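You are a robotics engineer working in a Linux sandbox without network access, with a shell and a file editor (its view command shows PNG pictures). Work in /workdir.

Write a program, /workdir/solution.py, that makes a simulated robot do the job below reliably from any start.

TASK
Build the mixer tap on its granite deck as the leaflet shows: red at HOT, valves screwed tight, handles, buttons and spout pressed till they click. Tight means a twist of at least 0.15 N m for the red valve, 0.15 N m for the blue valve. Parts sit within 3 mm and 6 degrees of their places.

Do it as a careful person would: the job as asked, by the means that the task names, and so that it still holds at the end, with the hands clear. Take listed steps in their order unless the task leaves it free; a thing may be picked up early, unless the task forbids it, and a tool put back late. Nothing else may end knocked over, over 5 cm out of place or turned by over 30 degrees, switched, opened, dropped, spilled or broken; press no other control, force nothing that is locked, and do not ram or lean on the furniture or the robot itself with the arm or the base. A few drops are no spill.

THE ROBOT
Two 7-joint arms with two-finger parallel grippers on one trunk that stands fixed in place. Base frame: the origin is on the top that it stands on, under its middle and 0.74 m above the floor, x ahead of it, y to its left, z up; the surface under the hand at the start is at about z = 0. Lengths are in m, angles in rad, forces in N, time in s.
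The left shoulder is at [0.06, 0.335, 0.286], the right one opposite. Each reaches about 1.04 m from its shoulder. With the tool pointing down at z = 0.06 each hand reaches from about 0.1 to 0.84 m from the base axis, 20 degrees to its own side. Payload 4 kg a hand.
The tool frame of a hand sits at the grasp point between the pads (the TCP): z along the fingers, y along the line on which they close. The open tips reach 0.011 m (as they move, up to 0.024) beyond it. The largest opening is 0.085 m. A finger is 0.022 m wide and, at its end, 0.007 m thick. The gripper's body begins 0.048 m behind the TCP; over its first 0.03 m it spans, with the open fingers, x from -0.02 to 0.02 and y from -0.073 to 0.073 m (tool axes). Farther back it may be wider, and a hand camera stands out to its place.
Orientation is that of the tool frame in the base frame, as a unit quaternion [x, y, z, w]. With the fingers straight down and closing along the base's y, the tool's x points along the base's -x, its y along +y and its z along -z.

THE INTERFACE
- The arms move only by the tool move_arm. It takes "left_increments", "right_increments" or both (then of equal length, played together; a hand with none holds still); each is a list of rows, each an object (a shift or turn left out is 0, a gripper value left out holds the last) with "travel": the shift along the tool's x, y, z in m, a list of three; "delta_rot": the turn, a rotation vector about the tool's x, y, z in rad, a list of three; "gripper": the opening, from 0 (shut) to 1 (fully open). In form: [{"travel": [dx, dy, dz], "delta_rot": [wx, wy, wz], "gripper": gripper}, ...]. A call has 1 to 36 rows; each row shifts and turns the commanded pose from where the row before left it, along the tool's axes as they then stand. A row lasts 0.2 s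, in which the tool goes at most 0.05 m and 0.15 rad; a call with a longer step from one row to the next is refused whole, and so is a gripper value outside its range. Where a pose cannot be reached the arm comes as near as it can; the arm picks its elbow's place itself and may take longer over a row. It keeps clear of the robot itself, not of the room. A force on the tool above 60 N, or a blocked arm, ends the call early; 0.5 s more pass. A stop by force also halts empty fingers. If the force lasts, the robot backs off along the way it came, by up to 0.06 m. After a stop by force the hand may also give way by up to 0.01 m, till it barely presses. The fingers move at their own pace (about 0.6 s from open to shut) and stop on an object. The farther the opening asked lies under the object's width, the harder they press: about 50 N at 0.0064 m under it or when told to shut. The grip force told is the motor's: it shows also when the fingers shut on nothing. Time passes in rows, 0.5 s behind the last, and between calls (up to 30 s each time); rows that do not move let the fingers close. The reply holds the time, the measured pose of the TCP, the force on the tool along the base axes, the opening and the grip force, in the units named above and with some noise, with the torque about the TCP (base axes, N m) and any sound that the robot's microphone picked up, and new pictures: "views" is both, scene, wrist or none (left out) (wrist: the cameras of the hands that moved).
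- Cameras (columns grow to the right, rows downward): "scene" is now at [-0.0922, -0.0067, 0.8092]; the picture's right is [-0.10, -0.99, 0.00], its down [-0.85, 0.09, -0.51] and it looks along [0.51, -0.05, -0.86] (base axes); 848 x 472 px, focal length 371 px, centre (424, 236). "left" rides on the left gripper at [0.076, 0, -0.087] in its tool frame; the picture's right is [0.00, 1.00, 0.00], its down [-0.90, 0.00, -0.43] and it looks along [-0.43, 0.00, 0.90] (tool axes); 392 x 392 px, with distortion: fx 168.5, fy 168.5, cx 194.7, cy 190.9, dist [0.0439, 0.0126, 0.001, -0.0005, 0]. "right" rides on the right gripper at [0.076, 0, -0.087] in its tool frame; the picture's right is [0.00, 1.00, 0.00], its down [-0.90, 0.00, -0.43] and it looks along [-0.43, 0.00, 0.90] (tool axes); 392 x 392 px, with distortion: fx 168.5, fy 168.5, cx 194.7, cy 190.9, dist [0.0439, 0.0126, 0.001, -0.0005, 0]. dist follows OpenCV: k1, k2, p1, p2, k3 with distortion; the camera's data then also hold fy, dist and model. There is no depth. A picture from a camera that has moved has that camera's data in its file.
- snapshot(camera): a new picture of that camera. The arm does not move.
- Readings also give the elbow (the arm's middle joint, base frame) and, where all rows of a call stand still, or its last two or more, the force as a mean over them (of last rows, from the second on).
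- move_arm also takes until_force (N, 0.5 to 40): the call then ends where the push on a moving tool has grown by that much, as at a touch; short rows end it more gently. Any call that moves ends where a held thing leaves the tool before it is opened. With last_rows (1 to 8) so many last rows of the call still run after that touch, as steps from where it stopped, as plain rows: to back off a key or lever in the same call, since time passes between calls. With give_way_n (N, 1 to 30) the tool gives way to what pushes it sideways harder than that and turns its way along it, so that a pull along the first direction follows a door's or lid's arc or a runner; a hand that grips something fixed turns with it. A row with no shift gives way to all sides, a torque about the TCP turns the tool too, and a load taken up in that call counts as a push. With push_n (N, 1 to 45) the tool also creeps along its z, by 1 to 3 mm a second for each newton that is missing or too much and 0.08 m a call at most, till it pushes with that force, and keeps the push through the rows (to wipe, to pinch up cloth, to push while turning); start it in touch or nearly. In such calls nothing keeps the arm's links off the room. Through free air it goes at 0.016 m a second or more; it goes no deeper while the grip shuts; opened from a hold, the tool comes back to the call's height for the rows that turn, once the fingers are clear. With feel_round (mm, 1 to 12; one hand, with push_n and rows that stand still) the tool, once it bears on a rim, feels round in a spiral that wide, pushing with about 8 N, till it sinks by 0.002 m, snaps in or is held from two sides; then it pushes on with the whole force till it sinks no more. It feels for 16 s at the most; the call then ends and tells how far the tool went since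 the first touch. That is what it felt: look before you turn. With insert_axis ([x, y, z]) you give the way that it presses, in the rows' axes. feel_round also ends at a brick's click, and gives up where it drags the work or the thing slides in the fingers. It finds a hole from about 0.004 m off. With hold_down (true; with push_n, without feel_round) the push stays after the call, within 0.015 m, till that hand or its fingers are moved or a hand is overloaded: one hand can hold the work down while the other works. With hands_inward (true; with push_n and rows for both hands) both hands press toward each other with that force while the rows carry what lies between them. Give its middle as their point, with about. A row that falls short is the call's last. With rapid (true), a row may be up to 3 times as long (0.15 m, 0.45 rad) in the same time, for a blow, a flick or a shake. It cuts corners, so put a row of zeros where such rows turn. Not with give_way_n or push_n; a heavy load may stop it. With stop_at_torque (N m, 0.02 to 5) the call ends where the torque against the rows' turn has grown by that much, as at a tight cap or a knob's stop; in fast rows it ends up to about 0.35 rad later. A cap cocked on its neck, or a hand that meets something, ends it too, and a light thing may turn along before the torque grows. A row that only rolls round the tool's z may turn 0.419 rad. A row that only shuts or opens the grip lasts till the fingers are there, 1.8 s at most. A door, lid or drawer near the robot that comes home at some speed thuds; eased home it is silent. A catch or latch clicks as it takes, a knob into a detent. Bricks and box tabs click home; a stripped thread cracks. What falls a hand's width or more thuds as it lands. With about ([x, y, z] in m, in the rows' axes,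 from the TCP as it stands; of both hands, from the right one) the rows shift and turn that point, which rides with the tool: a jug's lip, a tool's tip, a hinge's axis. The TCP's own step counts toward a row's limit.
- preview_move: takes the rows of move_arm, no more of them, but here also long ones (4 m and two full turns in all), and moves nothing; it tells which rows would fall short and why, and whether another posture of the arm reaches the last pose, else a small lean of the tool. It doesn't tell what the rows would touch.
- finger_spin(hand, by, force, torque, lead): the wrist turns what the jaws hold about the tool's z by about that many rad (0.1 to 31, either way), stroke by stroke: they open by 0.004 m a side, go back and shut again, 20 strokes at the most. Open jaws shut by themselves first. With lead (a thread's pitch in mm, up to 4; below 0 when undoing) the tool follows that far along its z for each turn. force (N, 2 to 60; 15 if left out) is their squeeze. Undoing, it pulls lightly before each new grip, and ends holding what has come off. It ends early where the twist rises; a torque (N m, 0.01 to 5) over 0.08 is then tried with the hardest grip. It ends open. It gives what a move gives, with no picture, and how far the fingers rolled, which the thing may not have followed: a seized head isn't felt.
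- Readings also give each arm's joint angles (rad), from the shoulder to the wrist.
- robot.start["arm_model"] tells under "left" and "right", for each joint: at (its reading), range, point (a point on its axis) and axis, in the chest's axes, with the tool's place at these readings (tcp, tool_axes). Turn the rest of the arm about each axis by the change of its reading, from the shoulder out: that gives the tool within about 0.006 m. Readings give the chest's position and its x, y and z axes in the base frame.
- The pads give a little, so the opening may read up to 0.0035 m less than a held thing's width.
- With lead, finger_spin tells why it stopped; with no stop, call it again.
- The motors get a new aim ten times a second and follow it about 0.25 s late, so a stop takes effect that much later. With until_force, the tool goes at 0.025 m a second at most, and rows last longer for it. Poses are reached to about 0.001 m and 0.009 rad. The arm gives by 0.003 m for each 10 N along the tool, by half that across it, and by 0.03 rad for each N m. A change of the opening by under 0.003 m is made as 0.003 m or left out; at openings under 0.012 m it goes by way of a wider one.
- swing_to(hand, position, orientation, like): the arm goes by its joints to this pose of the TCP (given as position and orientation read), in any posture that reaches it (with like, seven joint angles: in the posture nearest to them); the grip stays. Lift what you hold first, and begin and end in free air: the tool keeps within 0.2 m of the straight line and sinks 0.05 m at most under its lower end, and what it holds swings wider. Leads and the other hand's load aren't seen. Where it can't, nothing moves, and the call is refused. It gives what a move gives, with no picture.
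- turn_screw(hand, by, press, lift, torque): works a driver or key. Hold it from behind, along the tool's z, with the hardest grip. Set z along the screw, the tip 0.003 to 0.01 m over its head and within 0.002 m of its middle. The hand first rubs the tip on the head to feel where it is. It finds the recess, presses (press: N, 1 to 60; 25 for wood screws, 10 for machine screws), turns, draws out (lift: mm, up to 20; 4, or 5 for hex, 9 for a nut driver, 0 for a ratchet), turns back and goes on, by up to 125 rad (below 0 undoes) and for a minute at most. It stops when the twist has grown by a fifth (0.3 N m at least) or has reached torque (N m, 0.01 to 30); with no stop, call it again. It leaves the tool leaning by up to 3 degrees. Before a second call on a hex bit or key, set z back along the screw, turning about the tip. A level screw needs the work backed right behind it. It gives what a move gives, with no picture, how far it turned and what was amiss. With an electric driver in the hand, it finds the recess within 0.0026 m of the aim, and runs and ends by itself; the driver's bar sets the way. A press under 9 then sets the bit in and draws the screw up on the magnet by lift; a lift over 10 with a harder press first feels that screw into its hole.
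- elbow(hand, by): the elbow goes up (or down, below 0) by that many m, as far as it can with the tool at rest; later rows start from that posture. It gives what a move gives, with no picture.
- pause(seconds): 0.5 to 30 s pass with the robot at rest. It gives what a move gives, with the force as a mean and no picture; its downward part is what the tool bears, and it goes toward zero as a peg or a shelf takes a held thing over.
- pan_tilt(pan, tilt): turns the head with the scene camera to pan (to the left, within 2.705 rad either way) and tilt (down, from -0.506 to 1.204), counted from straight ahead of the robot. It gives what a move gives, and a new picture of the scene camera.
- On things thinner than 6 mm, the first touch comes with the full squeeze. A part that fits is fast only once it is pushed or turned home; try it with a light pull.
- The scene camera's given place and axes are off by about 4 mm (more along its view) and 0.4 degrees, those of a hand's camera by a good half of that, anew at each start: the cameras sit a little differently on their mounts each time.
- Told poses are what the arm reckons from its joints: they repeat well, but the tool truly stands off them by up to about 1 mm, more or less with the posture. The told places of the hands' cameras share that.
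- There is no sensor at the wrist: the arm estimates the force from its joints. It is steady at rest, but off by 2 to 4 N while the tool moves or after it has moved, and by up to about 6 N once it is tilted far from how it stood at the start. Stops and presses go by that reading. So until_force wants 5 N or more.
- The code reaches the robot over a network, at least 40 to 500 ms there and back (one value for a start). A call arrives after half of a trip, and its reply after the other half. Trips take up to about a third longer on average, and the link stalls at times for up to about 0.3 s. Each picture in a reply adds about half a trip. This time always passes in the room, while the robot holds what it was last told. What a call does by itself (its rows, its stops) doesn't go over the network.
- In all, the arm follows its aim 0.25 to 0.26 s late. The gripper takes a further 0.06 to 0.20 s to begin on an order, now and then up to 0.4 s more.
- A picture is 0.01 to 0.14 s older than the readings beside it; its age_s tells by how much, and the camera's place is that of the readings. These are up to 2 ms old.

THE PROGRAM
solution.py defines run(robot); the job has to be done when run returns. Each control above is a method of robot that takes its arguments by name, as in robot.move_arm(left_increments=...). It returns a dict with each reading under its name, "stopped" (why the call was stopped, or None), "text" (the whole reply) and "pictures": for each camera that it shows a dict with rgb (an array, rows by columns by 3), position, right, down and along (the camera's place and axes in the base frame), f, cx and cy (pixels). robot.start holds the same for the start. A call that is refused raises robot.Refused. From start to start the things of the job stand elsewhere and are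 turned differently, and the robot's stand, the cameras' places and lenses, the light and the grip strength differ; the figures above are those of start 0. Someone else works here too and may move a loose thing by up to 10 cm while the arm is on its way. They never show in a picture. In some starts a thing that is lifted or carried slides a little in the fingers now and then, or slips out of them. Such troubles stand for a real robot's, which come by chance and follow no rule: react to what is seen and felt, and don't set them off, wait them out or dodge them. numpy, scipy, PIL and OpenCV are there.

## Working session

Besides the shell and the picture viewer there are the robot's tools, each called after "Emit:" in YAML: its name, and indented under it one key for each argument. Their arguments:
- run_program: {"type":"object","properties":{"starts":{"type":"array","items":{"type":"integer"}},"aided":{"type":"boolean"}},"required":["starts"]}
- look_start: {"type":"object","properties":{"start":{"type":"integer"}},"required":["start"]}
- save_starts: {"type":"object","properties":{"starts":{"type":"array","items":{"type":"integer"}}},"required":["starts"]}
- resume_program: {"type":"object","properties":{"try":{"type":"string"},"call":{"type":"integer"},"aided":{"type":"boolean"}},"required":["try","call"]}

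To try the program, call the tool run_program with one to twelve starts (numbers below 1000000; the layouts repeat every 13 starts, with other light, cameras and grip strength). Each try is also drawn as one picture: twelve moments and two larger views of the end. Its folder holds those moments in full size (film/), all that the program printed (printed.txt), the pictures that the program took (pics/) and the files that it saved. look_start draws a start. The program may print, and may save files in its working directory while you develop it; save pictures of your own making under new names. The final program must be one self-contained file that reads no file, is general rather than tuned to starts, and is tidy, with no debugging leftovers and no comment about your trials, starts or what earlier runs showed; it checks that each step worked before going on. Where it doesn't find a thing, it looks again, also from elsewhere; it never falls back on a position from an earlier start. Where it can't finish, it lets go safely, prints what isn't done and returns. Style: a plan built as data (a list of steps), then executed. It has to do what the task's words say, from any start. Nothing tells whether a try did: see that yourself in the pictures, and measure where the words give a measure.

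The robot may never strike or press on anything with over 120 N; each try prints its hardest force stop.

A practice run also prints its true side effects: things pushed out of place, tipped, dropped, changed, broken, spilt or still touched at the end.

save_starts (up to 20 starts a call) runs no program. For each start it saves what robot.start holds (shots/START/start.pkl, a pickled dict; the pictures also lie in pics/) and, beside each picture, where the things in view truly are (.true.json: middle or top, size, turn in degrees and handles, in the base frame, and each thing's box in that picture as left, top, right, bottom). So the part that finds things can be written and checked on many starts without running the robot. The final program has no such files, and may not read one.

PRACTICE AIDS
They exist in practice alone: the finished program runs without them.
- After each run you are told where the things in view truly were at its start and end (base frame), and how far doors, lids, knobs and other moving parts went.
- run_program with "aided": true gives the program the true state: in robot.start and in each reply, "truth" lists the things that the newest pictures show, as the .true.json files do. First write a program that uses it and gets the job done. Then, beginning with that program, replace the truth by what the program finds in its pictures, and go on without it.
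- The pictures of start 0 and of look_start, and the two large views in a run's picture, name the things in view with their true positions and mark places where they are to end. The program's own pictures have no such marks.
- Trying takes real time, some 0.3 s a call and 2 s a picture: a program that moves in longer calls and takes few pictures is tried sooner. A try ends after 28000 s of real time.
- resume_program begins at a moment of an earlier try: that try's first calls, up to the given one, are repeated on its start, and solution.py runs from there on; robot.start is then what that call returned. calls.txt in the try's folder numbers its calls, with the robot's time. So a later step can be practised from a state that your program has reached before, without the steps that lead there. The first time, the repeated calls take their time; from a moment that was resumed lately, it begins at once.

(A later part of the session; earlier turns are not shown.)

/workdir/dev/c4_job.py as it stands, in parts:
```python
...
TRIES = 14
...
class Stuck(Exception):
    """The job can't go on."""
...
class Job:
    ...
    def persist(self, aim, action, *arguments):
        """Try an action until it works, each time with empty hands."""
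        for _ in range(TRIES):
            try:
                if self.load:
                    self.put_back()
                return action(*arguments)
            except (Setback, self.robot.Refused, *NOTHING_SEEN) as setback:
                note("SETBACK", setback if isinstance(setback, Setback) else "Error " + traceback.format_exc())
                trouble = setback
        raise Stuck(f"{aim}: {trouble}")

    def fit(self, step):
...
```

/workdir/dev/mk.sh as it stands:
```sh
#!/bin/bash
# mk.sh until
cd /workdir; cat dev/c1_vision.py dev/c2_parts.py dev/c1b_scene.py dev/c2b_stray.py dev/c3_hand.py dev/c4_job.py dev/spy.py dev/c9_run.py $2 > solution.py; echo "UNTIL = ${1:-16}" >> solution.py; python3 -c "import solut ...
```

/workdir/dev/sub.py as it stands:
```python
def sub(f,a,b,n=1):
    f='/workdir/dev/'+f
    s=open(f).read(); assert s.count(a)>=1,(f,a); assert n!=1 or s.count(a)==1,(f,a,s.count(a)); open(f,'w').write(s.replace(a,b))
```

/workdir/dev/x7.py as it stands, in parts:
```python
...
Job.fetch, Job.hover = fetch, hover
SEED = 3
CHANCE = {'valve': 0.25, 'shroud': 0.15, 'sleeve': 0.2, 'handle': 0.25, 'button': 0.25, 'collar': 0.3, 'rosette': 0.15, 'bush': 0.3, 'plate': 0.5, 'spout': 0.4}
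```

Emit:
run_program:
  starts: [96,98,99,101,102,103,104,105,106,107]

```text
start 96: the program ran to its end; ended at 924 s after 468 calls; force stops 0; side effects: none; picture: runs/043_start96/film.png
truly, at the start (base frame, m): granite tap deck middle [0.475, 0.1, 0.062], turned 97.0 degrees; cover plate middle [0.478, -0.293, 0.022], turned -174.0 degrees; flat rosette middle [0.576, -0.151, 0.014], turned 96.0 degrees; bell shroud middle [0.565, 0.317, 0.024], turned 90.0 degrees; spline sleeve middle [0.565, 0.385, 0.017], turned 90.0 degrees; flat rosette middle [0.501, -0.159, 0.014], turned 96.0 degrees; bell shroud middle [0.495, 0.317, 0.024], turned 90.0 degrees; spline sleeve middle [0.505, 0.385, 0.017], turned 90.0 degrees; tall spout collar middle [0.421, -0.179, 0.024], turned 96.0 degrees; spout bush middle [0.355, -0.221, 0.014], turned 96.0 degrees; red valve middle [0.511, -0.224, 0.04], turned 96.0 degrees; cross handle middle [0.42, 0.325, 0.026], turned 90.0 degrees; red button middle [0.505, 0.45, 0.018], turned 90.0 degrees; blue valve middle [0.581, -0.217, 0.04], turned 96.0 degrees; cross handle middle [0.34, 0.325, 0.026], turned 90.0 degrees; blue button middle [0.562, 0.45, 0.018], turned 90.0 degrees
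truly, at the end (base frame, m): granite tap deck middle [0.475, 0.1, 0.062], turned 97.0 degrees; cover plate middle [0.475, 0.1, 0.078], turned -83.0 degrees; flat rosette middle [0.487, 0.011, 0.088], turned -173.0 degrees; bell shroud middle [0.486, 0.011, 0.108], turned 7.0 degrees; flat rosette middle [0.464, 0.19, 0.088], turned 157.0 degrees; bell shroud middle [0.465, 0.189, 0.108], turned 37.0 degrees; tall spout collar middle [0.475, 0.1, 0.098], turned 67.0 degrees; cross handle middle [0.486, 0.011, 0.14], turned 97.0 degrees; red button middle [0.486, 0.011, 0.159], turned 7.0 degrees; cross handle middle [0.464, 0.189, 0.14], turned 7.0 degrees; blue button middle [0.464, 0.189, 0.159], turned 7.0 degrees; swan neck spout middle [0.517, 0.105, 0.184], turned 97.0 degrees; handle board middle [0.45, 0.386, 0.016], turned 90.0 degrees
The tap is built.

start 98: the program ran to its end; ended at 973 s after 495 calls; force stops 0; side effects: none; picture: runs/043_start98/film.png
truly, at the start (base frame, m): granite tap deck middle [0.504, 0.089, 0.062], turned 103.0 degrees; cover plate middle [0.458, -0.279, 0.022], turned -176.0 degrees; flat rosette middle [0.561, -0.141, 0.014], turned 94.0 degrees; bell shroud middle [0.557, 0.326, 0.024], turned 89.0 degrees; spline sleeve middle [0.559, 0.394, 0.017], turned 89.0 degrees; flat rosette middle [0.486, -0.146, 0.014], turned 94.0 degrees; bell shroud middle [0.487, 0.327, 0.024], turned 89.0 degrees; spline sleeve middle [0.499, 0.395, 0.017], turned 89.0 degrees; tall spout collar middle [0.405, -0.162, 0.024], turned 94.0 degrees; spout bush middle [0.337, -0.201, 0.014], turned 94.0 degrees; red valve middle [0.493, -0.212, 0.04], turned 94.0 degrees; cross handle middle [0.413,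 0.336, 0.026], turned 89.0 degrees; red button middle [0.5, 0.46, 0.018], turned 89.0 degrees; blue valve middle [0.563, -0.207, 0.04], turned 94.0 degrees; cross handle middle [0.333, 0.338, 0.026], turned 89.0 degrees; blue button middle [0.557, 0.459, 0.018], turned 89.0 degrees
truly, at the end (base frame, m): granite tap deck middle [0.504, 0.089, 0.062], turned 103.0 degrees; cover plate middle [0.504, 0.089, 0.078], turned 103.0 degrees; flat rosette middle [0.525, 0.002, 0.088], turned 74.0 degrees; bell shroud middle [0.525, 0.001, 0.108], turned 12.0 degrees; flat rosette middle [0.484, 0.176, 0.088], turned 74.0 degrees; bell shroud middle [0.483, 0.177, 0.108], turned 11.0 degrees; tall spout collar middle [0.505, 0.089, 0.098], turned 78.0 degrees; spout bush middle [0.504, 0.09, 0.118], turned 86.0 degrees; cross handle middle [0.525, 0.002, 0.14], turned 13.0 degrees; red button middle [0.525, 0.002, 0.159], turned -18.0 degrees; cross handle middle [0.484, 0.177, 0.14], turned 13.0 degrees; blue button middle [0.484, 0.177, 0.159], turned 12.0 degrees; swan neck spout middle [0.546, 0.098, 0.184], turned 102.0 degrees; handle board middle [0.443, 0.396, 0.016], turned 89.0 degrees
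The tap is built.

start 99: the program ran to its end; ended at 916 s after 435 calls; force stops 0; side effects: none; picture: runs/043_start99/film.png
truly, at the start (base frame, m): granite tap deck middle [0.487, -0.025, 0.062], turned 85.0 degrees; cover plate middle [0.421, -0.403, 0.022], turned -178.0 degrees; flat rosette middle [0.528, -0.268, 0.014], turned 92.0 degrees; bell shroud middle [0.565, 0.216, 0.024], turned 92.0 degrees; spline sleeve middle [0.563, 0.284, 0.017], turned 92.0 degrees; flat rosette middle [0.453, -0.27, 0.014], turned 92.0 degrees; bell shroud middle [0.495, 0.214, 0.024], turned 92.0 degrees; spline sleeve middle [0.503, 0.282, 0.017], turned 92.0 degrees; tall spout collar middle [0.372, -0.285, 0.024], turned 92.0 degrees; spout bush middle [0.303, -0.322, 0.014], turned 92.0 degrees; red valve middle [0.459, -0.336, 0.04], turned 92.0 degrees; cross handle middle [0.42, 0.219, 0.026], turned 92.0 degrees; red button middle [0.501, 0.347, 0.018], turned 92.0 degrees; blue valve middle [0.529, -0.334, 0.04], turned 92.0 degrees; cross handle middle [0.34, 0.216, 0.026], turned 92.0 degrees; blue button middle [0.558, 0.349, 0.018], turned 92.0 degrees
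truly, at the end (base frame, m): granite tap deck middle [0.487, -0.025, 0.062], turned 85.0 degrees; cover plate middle [0.487, -0.025, 0.078], turned -95.0 degrees; flat rosette middle [0.48, -0.115, 0.088], turned 174.0 degrees; bell shroud middle [0.48, -0.115, 0.108], turned 24.0 degrees; flat rosette middle [0.495, 0.065, 0.088], turned 174.0 degrees; bell shroud middle [0.495, 0.064, 0.108], turned 24.0 degrees; tall spout collar middle [0.487, -0.026, 0.098], turned 54.0 degrees; spout bush middle [0.487, -0.025, 0.118], turned 54.0 degrees; cross handle middle [0.48, -0.115, 0.14], turned 85.0 degrees; red button middle [0.48, -0.115, 0.159], turned -6.0 degrees; cross handle middle [0.495, 0.065, 0.14], turned 85.0 degrees; blue button middle [0.495, 0.065, 0.159], turned -5.0 degrees; swan neck spout middle [0.529, -0.029, 0.184], turned 85.0 degrees; valve board middle [0.419, -0.338, 0.012], turned 92.0 degrees
The tap is built.

start 101: the program ran to its end; ended at 921 s after 460 calls; force stops 0; side effects: none; picture: runs/043_start101/film.png
truly, at the start (base frame, m): granite tap deck middle [0.475, 0.042, 0.062], turned 93.0 degrees; cover plate middle [0.505, -0.333, 0.022], turned 176.0 degrees; flat rosette middle [0.626, -0.211, 0.014], turned 86.0 degrees; bell shroud middle [0.614, 0.273, 0.024], turned 89.0 degrees; spline sleeve middle [0.616, 0.341, 0.017], turned 89.0 degrees; flat rosette middle [0.551, -0.205, 0.014], turned 86.0 degrees; bell shroud middle [0.544, 0.274, 0.024], turned 89.0 degrees; spline sleeve middle [0.556, 0.342, 0.017], turned 89.0 degrees; tall spout collar middle [0.469, -0.21, 0.024], turned 86.0 degrees; spout bush middle [0.396, -0.239, 0.014], turned 86.0 degrees; red valve middle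 [0.549, -0.271, 0.04], turned 86.0 degrees; cross handle middle [0.469, 0.284, 0.026], turned 89.0 degrees; red button middle [0.558, 0.407, 0.018], turned 89.0 degrees; blue valve middle [0.619, -0.276, 0.04], turned 86.0 degrees; cross handle middle [0.39, 0.286, 0.026], turned 89.0 degrees; blue button middle [0.615, 0.406, 0.018], turned 89.0 degrees
truly, at the end (base frame, m): granite tap deck middle [0.475, 0.042, 0.062], turned 93.0 degrees; cover plate middle [0.475, 0.042, 0.078], turned -87.0 degrees; flat rosette middle [0.48, -0.048, 0.088], turned 117.0 degrees; bell shroud middle [0.48, -0.049, 0.108], turned 1.0 degrees; flat rosette middle [0.471, 0.132, 0.088], turned 151.0 degrees; bell shroud middle [0.472, 0.131, 0.108], turned -4.0 degrees; tall spout collar middle [0.476, 0.042, 0.098], turned 61.0 degrees; spout bush middle [0.476, 0.042, 0.118], turned 61.0 degrees; cross handle middle [0.479, -0.048, 0.14], turned 92.0 degrees; red button middle [0.479, -0.048, 0.159], turned -13.0 degrees; cross handle middle [0.471, 0.132, 0.14], turned 92.0 degrees; blue button middle [0.471, 0.132, 0.159], turned 2.0 degrees; swan neck spout middle [0.518, 0.044, 0.184], turned 92.0 degrees; handle board middle [0.501, 0.346, 0.016], turned 89.0 degrees
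The tap is built.

start 102: the program ran to its end; ended at 881 s after 433 calls; force stops 0; side effects: none; picture: runs/043_start102/film.png
truly, at the start (base frame, m): granite tap deck middle [0.484, -0.128, 0.062], turned 128.0 degrees; cover plate middle [0.692, -0.405, 0.022], turned -137.0 degrees; flat rosette middle [0.684, -0.232, 0.014], turned 133.0 degrees; bell shroud middle [0.387, 0.058, 0.024], turned 135.0 degrees; spline sleeve middle [0.339, 0.106, 0.017], turned 135.0 degrees; flat rosette middle [0.629, -0.284, 0.014], turned 133.0 degrees; bell shroud middle [0.338, 0.009, 0.024], turned 135.0 degrees; spline sleeve middle [0.297, 0.064, 0.017], turned 135.0 degrees; tall spout collar middle [0.577, -0.348, 0.024], turned 133.0 degrees; spout bush middle [0.551, -0.422, 0.014], turned 133.0 degrees; red valve middle [0.677, -0.33, 0.04], turned 133.0 degrees; cross handle middle [0.279, -0.039, 0.026], turned 135.0 degrees; red button middle [0.251, 0.11, 0.018], turned 135.0 degrees; blue valve middle [0.728, -0.282, 0.04], turned 133.0 degrees; cross handle middle [0.223, -0.095, 0.026], turned 135.0 degrees; blue button middle [0.291, 0.15, 0.018], turned 135.0 degrees
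truly, at the end (base frame, m): granite tap deck middle [0.484, -0.128, 0.062], turned 128.0 degrees; cover plate middle [0.483, -0.129, 0.078], turned 128.0 degrees; flat rosette middle [0.538, -0.199, 0.088], turned 69.0 degrees; bell shroud middle [0.539, -0.2, 0.108], turned -22.0 degrees; flat rosette middle [0.43, -0.057, 0.088], turned 129.0 degrees; bell shroud middle [0.429, -0.057, 0.108], turned 134.0 degrees; tall spout collar middle [0.485, -0.129, 0.098], turned 99.0 degrees; spout bush middle [0.484, -0.128, 0.118], turned 129.0 degrees; cross handle middle [0.539, -0.2, 0.14], turned 37.0 degrees; red button middle [0.539, -0.2, 0.159], turned 7.0 degrees; cross handle middle [0.429, -0.057, 0.14], turned 37.0 degrees; blue button middle [0.429, -0.057, 0.159], turned 38.0 degrees; swan neck spout middle [0.517, -0.102, 0.184], turned 128.0 degrees; mixer tap leaflet middle [0.318, -0.464, 0.133], turned 135.0 degrees
The tap is built.

start 103: the program ran to its end; ended at 939 s after 435 calls; force stops 0; side effects: none; picture: runs/043_start103/film.png
truly, at the start (base frame, m): granite tap deck middle [0.427, -0.119, 0.062], turned 126.0 degrees; cover plate middle [0.721, -0.336, 0.022], turned -131.0 degrees; flat rosette middle [0.696, -0.165, 0.014], turned 139.0 degrees; bell shroud middle [0.373, 0.136, 0.024], turned 135.0 degrees; spline sleeve middle [0.325, 0.184, 0.017], turned 135.0 degrees; flat rosette middle [0.647, -0.221, 0.014], turned 139.0 degrees; bell shroud middle [0.323, 0.087, 0.024], turned 135.0 degrees; spline sleeve middle [0.282, 0.142, 0.017], turned 135.0 degrees; tall spout collar middle [0.601, -0.29, 0.024], turned 139.0 degrees; spout bush middle [0.581, -0.366, 0.014], turned 139.0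 degrees; red valve middle [0.698, -0.263, 0.04], turned 139.0 degrees; cross handle middle [0.264, 0.04, 0.026], turned 135.0 degrees; red button middle [0.237, 0.189, 0.018], turned 135.0 degrees; blue valve middle [0.744, -0.21, 0.04], turned 139.0 degrees; cross handle middle [0.207, -0.016, 0.026], turned 135.0 degrees; blue button middle [0.277, 0.229, 0.018], turned 135.0 degrees
truly, at the end (base frame, m): granite tap deck middle [0.427, -0.119, 0.062], turned 126.0 degrees; cover plate middle [0.427, -0.119, 0.078], turned 126.0 degrees; flat rosette middle [0.48, -0.19, 0.088], turned 97.0 degrees; bell shroud middle [0.48, -0.191, 0.108], turned 66.0 degrees; flat rosette middle [0.373, -0.046, 0.088], turned -143.0 degrees; bell shroud middle [0.374, -0.047, 0.108], turned -173.0 degrees; tall spout collar middle [0.428, -0.119, 0.098], turned 97.0 degrees; spout bush middle [0.426, -0.119, 0.118], turned 127.0 degrees; cross handle middle [0.481, -0.191, 0.14], turned 36.0 degrees; red button middle [0.481, -0.191, 0.159], turned 36.0 degrees; cross handle middle [0.374, -0.046, 0.14], turned 126.0 degrees; blue button middle [0.374, -0.046, 0.159], turned 154.0 degrees; swan neck spout middle [0.461, -0.094, 0.184], turned 126.0 degrees; mixer tap leaflet middle [0.328, -0.353, 0.133], turned 136.0 degrees
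The tap is built.

start 104: the program ran to its end; ended at 883 s after 436 calls; force stops 0; side effects: none; picture: runs/043_start104/film.png
truly, at the start (base frame, m): granite tap deck middle [0.437, -0.135, 0.062], turned 124.0 degrees; cover plate middle [0.725, -0.352, 0.022], turned -139.0 degrees; flat rosette middle [0.723, -0.18, 0.014], turned 131.0 degrees; bell shroud middle [0.368, 0.144, 0.024], turned 133.0 degrees; spline sleeve middle [0.322, 0.193, 0.017], turned 133.0 degrees; flat rosette middle [0.667, -0.229, 0.014], turned 131.0 degrees; bell shroud middle [0.317, 0.096, 0.024], turned 133.0 degrees; spline sleeve middle [0.278, 0.152, 0.017], turned 133.0 degrees; tall spout collar middle [0.612, -0.291, 0.024], turned 131.0 degrees; spout bush middle [0.582, -0.363, 0.014], turned 131.0 degrees; red valve middle [0.712, -0.277, 0.04], turned 131.0 degrees; cross handle middle [0.257, 0.05, 0.026], turned 133.0 degrees; red button middle [0.234, 0.199, 0.018], turned 133.0 degrees; blue valve middle [0.765, -0.231, 0.04], turned 131.0 degrees; cross handle middle [0.199, -0.005, 0.026], turned 133.0 degrees; blue button middle [0.275, 0.239, 0.018], turned 133.0 degrees
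truly, at the end (base frame, m): granite tap deck middle [0.437, -0.135, 0.062], turned 124.0 degrees; cover plate middle [0.437, -0.135, 0.078], turned 125.0 degrees; flat rosette middle [0.488, -0.209, 0.088], turned 94.0 degrees; bell shroud middle [0.488, -0.208, 0.108], turned 36.0 degrees; flat rosette middle [0.387, -0.06, 0.088], turned -146.0 degrees; bell shroud middle [0.387, -0.06, 0.108], turned 155.0 degrees; tall spout collar middle [0.437, -0.135, 0.098], turned 93.0 degrees; spout bush middle [0.437, -0.135, 0.118], turned 123.0 degrees; cross handle middle [0.488, -0.209, 0.14], turned 35.0 degrees; red button middle [0.488, -0.209, 0.159], turned 36.0 degrees; cross handle middle [0.386, -0.061, 0.14], turned 125.0 degrees; blue button middle [0.386, -0.061, 0.159], turned 156.0 degrees; swan neck spout middle [0.472, -0.111, 0.184], turned 124.0 degrees; mixer tap leaflet middle [0.336, -0.362, 0.133], turned 133.0 degrees
The tap is built.

start 105: the program ran to its end; ended at 847 s after 436 calls; force stops 0; side effects: none; picture: runs/043_start105/film.png
truly, at the start (base frame, m): granite tap deck middle [0.441, -0.174, 0.062], turned 134.0 degrees; cover plate middle [0.712, -0.401, 0.022], turned -126.0 degrees; flat rosette middle [0.673, -0.233, 0.014], turned 144.0 degrees; bell shroud middle [0.374, 0.062, 0.024], turned 133.0 degrees; spline sleeve middle [0.327, 0.112, 0.017], turned 133.0 degrees; flat rosette middle [0.628, -0.294, 0.014], turned 144.0 degrees; bell shroud middle [0.323, 0.014, 0.024], turned 133.0 degrees; spline sleeve middle [0.283, 0.071, 0.017], turned 133.0 degrees; tall spout collar middle [0.589, -0.366, 0.024], turned 144.0 degrees; spout bush middle [0.575, -0.443, 0.014], turned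 144.0 degrees; red valve middle [0.683, -0.33, 0.04], turned 144.0 degrees; cross handle middle [0.263, -0.032, 0.026], turned 133.0 degrees; red button middle [0.239, 0.118, 0.018], turned 133.0 degrees; blue valve middle [0.725, -0.274, 0.04], turned 144.0 degrees; cross handle middle [0.205, -0.087, 0.026], turned 133.0 degrees; blue button middle [0.28, 0.157, 0.018], turned 133.0 degrees
truly, at the end (base frame, m): granite tap deck middle [0.441, -0.174, 0.062], turned 134.0 degrees; cover plate middle [0.441, -0.173, 0.078], turned 134.0 degrees; flat rosette middle [0.503, -0.238, 0.088], turned 74.0 degrees; bell shroud middle [0.504, -0.238, 0.108], turned 46.0 degrees; flat rosette middle [0.379, -0.109, 0.088], turned 134.0 degrees; bell shroud middle [0.378, -0.109, 0.108], turned 46.0 degrees; tall spout collar middle [0.441, -0.173, 0.098], turned 104.0 degrees; spout bush middle [0.441, -0.173, 0.118], turned 104.0 degrees; cross handle middle [0.504, -0.238, 0.14], turned 44.0 degrees; red button middle [0.504, -0.238, 0.159], turned 15.0 degrees; cross handle middle [0.378, -0.109, 0.14], turned 44.0 degrees; blue button middle [0.378, -0.109, 0.159], turned 46.0 degrees; swan neck spout middle [0.471, -0.144, 0.184], turned 135.0 degrees; mixer tap leaflet middle [0.318, -0.466, 0.133], turned 136.0 degrees
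The tap is built.

start 106: the program ran to its end; ended at 1053 s after 514 calls; force stops 0; side effects: none; picture: runs/043_start106/film.png
truly, at the start (base frame, m): granite tap deck middle [0.459, 0.005, 0.062], turned 69.0 degrees; cover plate middle [0.445, -0.397, 0.022], turned 173.0 degrees; flat rosette middle [0.572, -0.28, 0.014], turned 83.0 degrees; bell shroud middle [0.565, 0.217, 0.024], turned 90.0 degrees; spline sleeve middle [0.565, 0.285, 0.017], turned 90.0 degrees; flat rosette middle [0.498, -0.271, 0.014], turned 83.0 degrees; bell shroud middle [0.495, 0.217, 0.024], turned 90.0 degrees; spline sleeve middle [0.505, 0.285, 0.017], turned 90.0 degrees; tall spout collar middle [0.415, -0.272, 0.024], turned 83.0 degrees; spout bush middle [0.341, -0.298, 0.014], turned 83.0 degrees; red valve middle [0.493, -0.337, 0.04], turned 83.0 degrees; cross handle middle [0.42, 0.225, 0.026], turned 90.0 degrees; red button middle [0.505, 0.35, 0.018], turned 90.0 degrees; blue valve middle [0.562, -0.346, 0.04], turned 83.0 degrees; cross handle middle [0.34, 0.225, 0.026], turned 90.0 degrees; blue button middle [0.562, 0.35, 0.018], turned 90.0 degrees
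truly, at the end (base frame, m): granite tap deck middle [0.459, 0.005, 0.062], turned 69.0 degrees; cover plate middle [0.46, 0.005, 0.078], turned -111.0 degrees; flat rosette middle [0.426, -0.079, 0.088], turned 154.0 degrees; bell shroud middle [0.427, -0.08, 0.108], turned -17.0 degrees; flat rosette middle [0.493, 0.089, 0.088], turned 89.0 degrees; bell shroud middle [0.493, 0.089, 0.108], turned -21.0 degrees; tall spout collar middle [0.46, 0.005, 0.098], turned 128.0 degrees; spout bush middle [0.46, 0.005, 0.118], turned 158.0 degrees; cross handle middle [0.427, -0.079, 0.14], turned 69.0 degrees; red button middle [0.427, -0.079, 0.159], turned -21.0 degrees; cross handle middle [0.492, 0.088, 0.14], turned 69.0 degrees; blue button middle [0.492, 0.088, 0.159], turned 9.0 degrees; swan neck spout middle [0.499, -0.011, 0.184], turned 69.0 degrees; valve board middle [0.453, -0.332, 0.012], turned 83.0 degrees
The tap is built.

start 107: the program ran to its end; ended at 877 s after 442 calls; force stops 0; side effects: none; picture: runs/043_start107/film.png
truly, at the start (base frame, m): granite tap deck middle [0.454, -0.142, 0.062], turned 125.0 degrees; cover plate middle [0.74, -0.372, 0.022], turned -138.0 degrees; flat rosette middle [0.737, -0.2, 0.014], turned 132.0 degrees; bell shroud middle [0.395, 0.12, 0.024], turned 131.0 degrees; spline sleeve middle [0.35, 0.171, 0.017], turned 131.0 degrees; flat rosette middle [0.681, -0.25, 0.014], turned 132.0 degrees; bell shroud middle [0.342, 0.073, 0.024], turned 131.0 degrees; spline sleeve middle [0.305, 0.131, 0.017], turned 131.0 degrees; tall spout collar middle [0.627, -0.312, 0.024], turned 132.0 degrees; spout bush middle [0.598, -0.385, 0.014], turned 132.0 degrees; red valve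 middle [0.727, -0.297, 0.04], turned 132.0 degrees; cross handle middle [0.28, 0.03, 0.026], turned 131.0 degrees; red button middle [0.262, 0.18, 0.018], turned 131.0 degrees; blue valve middle [0.779, -0.251, 0.04], turned 132.0 degrees; cross handle middle [0.22, -0.023, 0.026], turned 131.0 degrees; blue button middle [0.305, 0.218, 0.018], turned 131.0 degrees
truly, at the end (base frame, m): granite tap deck middle [0.454, -0.142, 0.062], turned 125.0 degrees; cover plate middle [0.454, -0.143, 0.078], turned 125.0 degrees; flat rosette middle [0.505, -0.216, 0.088], turned 90.0 degrees; bell shroud middle [0.506, -0.216, 0.108], turned 64.0 degrees; flat rosette middle [0.403, -0.068, 0.088], turned -151.0 degrees; bell shroud middle [0.402, -0.069, 0.108], turned 179.0 degrees; tall spout collar middle [0.454, -0.143, 0.098], turned 94.0 degrees; spout bush middle [0.453, -0.142, 0.118], turned 124.0 degrees; cross handle middle [0.505, -0.216, 0.14], turned 35.0 degrees; red button middle [0.505, -0.216, 0.159], turned 33.0 degrees; cross handle middle [0.402, -0.069, 0.14], turned 125.0 degrees; blue button middle [0.402, -0.069, 0.159], turned 154.0 degrees; swan neck spout middle [0.489, -0.119, 0.184], turned 124.0 degrees; mixer tap leaflet middle [0.267, -0.298, 0.133], turned 133.0 degrees
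The tap is built.
```

```bash
cd /workdir; cp solution.py dev/final_043.py; mkdir -p dev/bak10 && cp dev/c*.py dev/bak10/; ls runs/043_start96; head -5 runs/043_start96/calls.txt | cut -c1-220; for r in runs/043_*; do echo $r $(grep -c -i snap $r/calls.txt) $(grep -c finger_spin $r/calls.txt) $(grep -c -i "thud" $r/calls.txt) $(grep -c -i "left the" $r/calls.txt); done
```

```text
calls.txt
film
film.png
pics
printed.txt
solution.py
1 0.8 s move_arm
2 13.4 s swing_to
3 14.2 s move_arm
4 18.1 s swing_to
5 19.3 s pan_tilt
runs/043_start101 0 14 0 0
runs/043_start102 0 14 0 0
runs/043_start103 0 13 0 0
runs/043_start104 0 13 0 0
runs/043_start105 0 12 0 0
runs/043_start106 0 13 0 0
runs/043_start107 0 13 0 0
runs/043_start96 0 14 0 0
runs/043_start98 0 12 0 0
runs/043_start99 0 14 0 0
```

View /workdir/runs/043_start102/film.png

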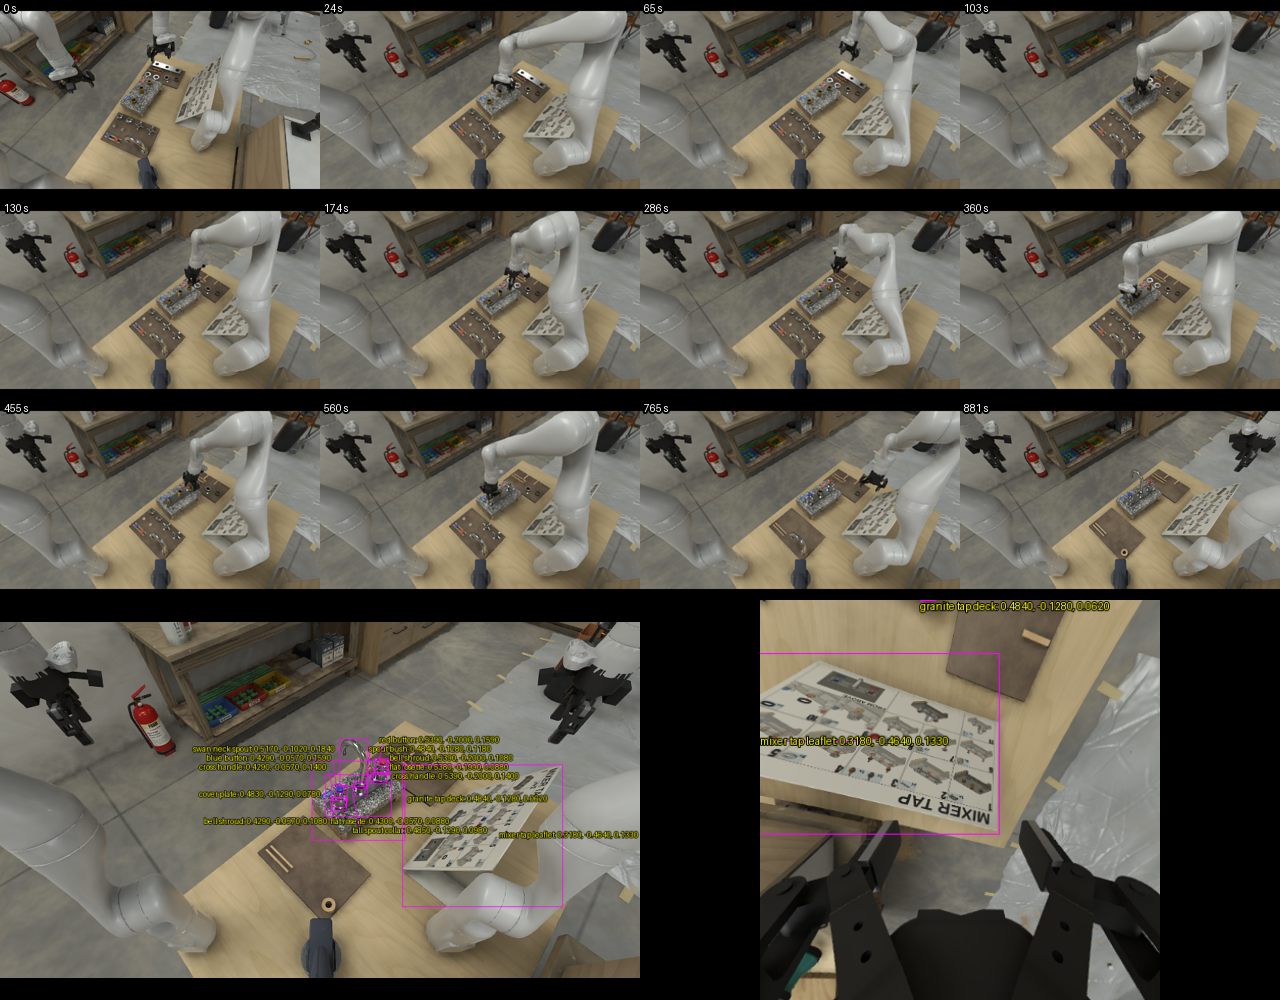

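```bash
cd /workdir/dev; grep -l -i crack ../runs/*/trace.txt | head -3; grep -h "heard" ../runs/03[3-9]*/trace.txt | sed 's/.*heard: //; s/ |.*//' | sort | uniq -c | sort -rn | head -8; cat > ed3.py <<'E'
from sub import sub
f='c4_job.py'
sub(f,'''                trouble = setback
        raise Stuck(f"{aim}: {trouble}")
''','''                print(f"Setback at {aim}: {setback}.")
        raise Stuck(f"{aim}, after {TRIES} tries")
''')
E
python3 ed3.py; sed -i 's/^SEED = 3/SEED = 4/' x7.py; cd ..; dev/mk.sh 16 dev/x7.py; sed -n '/def persist/,/def fit/p' dev/c4_job.py; echo "def print(*a): pass" >> solution.py
```

```text
     84 snap
      3 thud
      1 thud, thud
    def persist(self, aim, action, *arguments):
        """Try an action until it works, each time with empty hands."""
        for _ in range(TRIES):
            try:
                if self.load:
                    self.put_back()
                return action(*arguments)
            except (Setback, self.robot.Refused, *NOTHING_SEEN) as setback:
                note("SETBACK", setback if isinstance(setback, Setback) else "Error " + traceback.format_exc())
                print(f"Setback at {aim}: {setback}.")
        raise Stuck(f"{aim}, after {TRIES} tries")

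    def fit(self, step):
```

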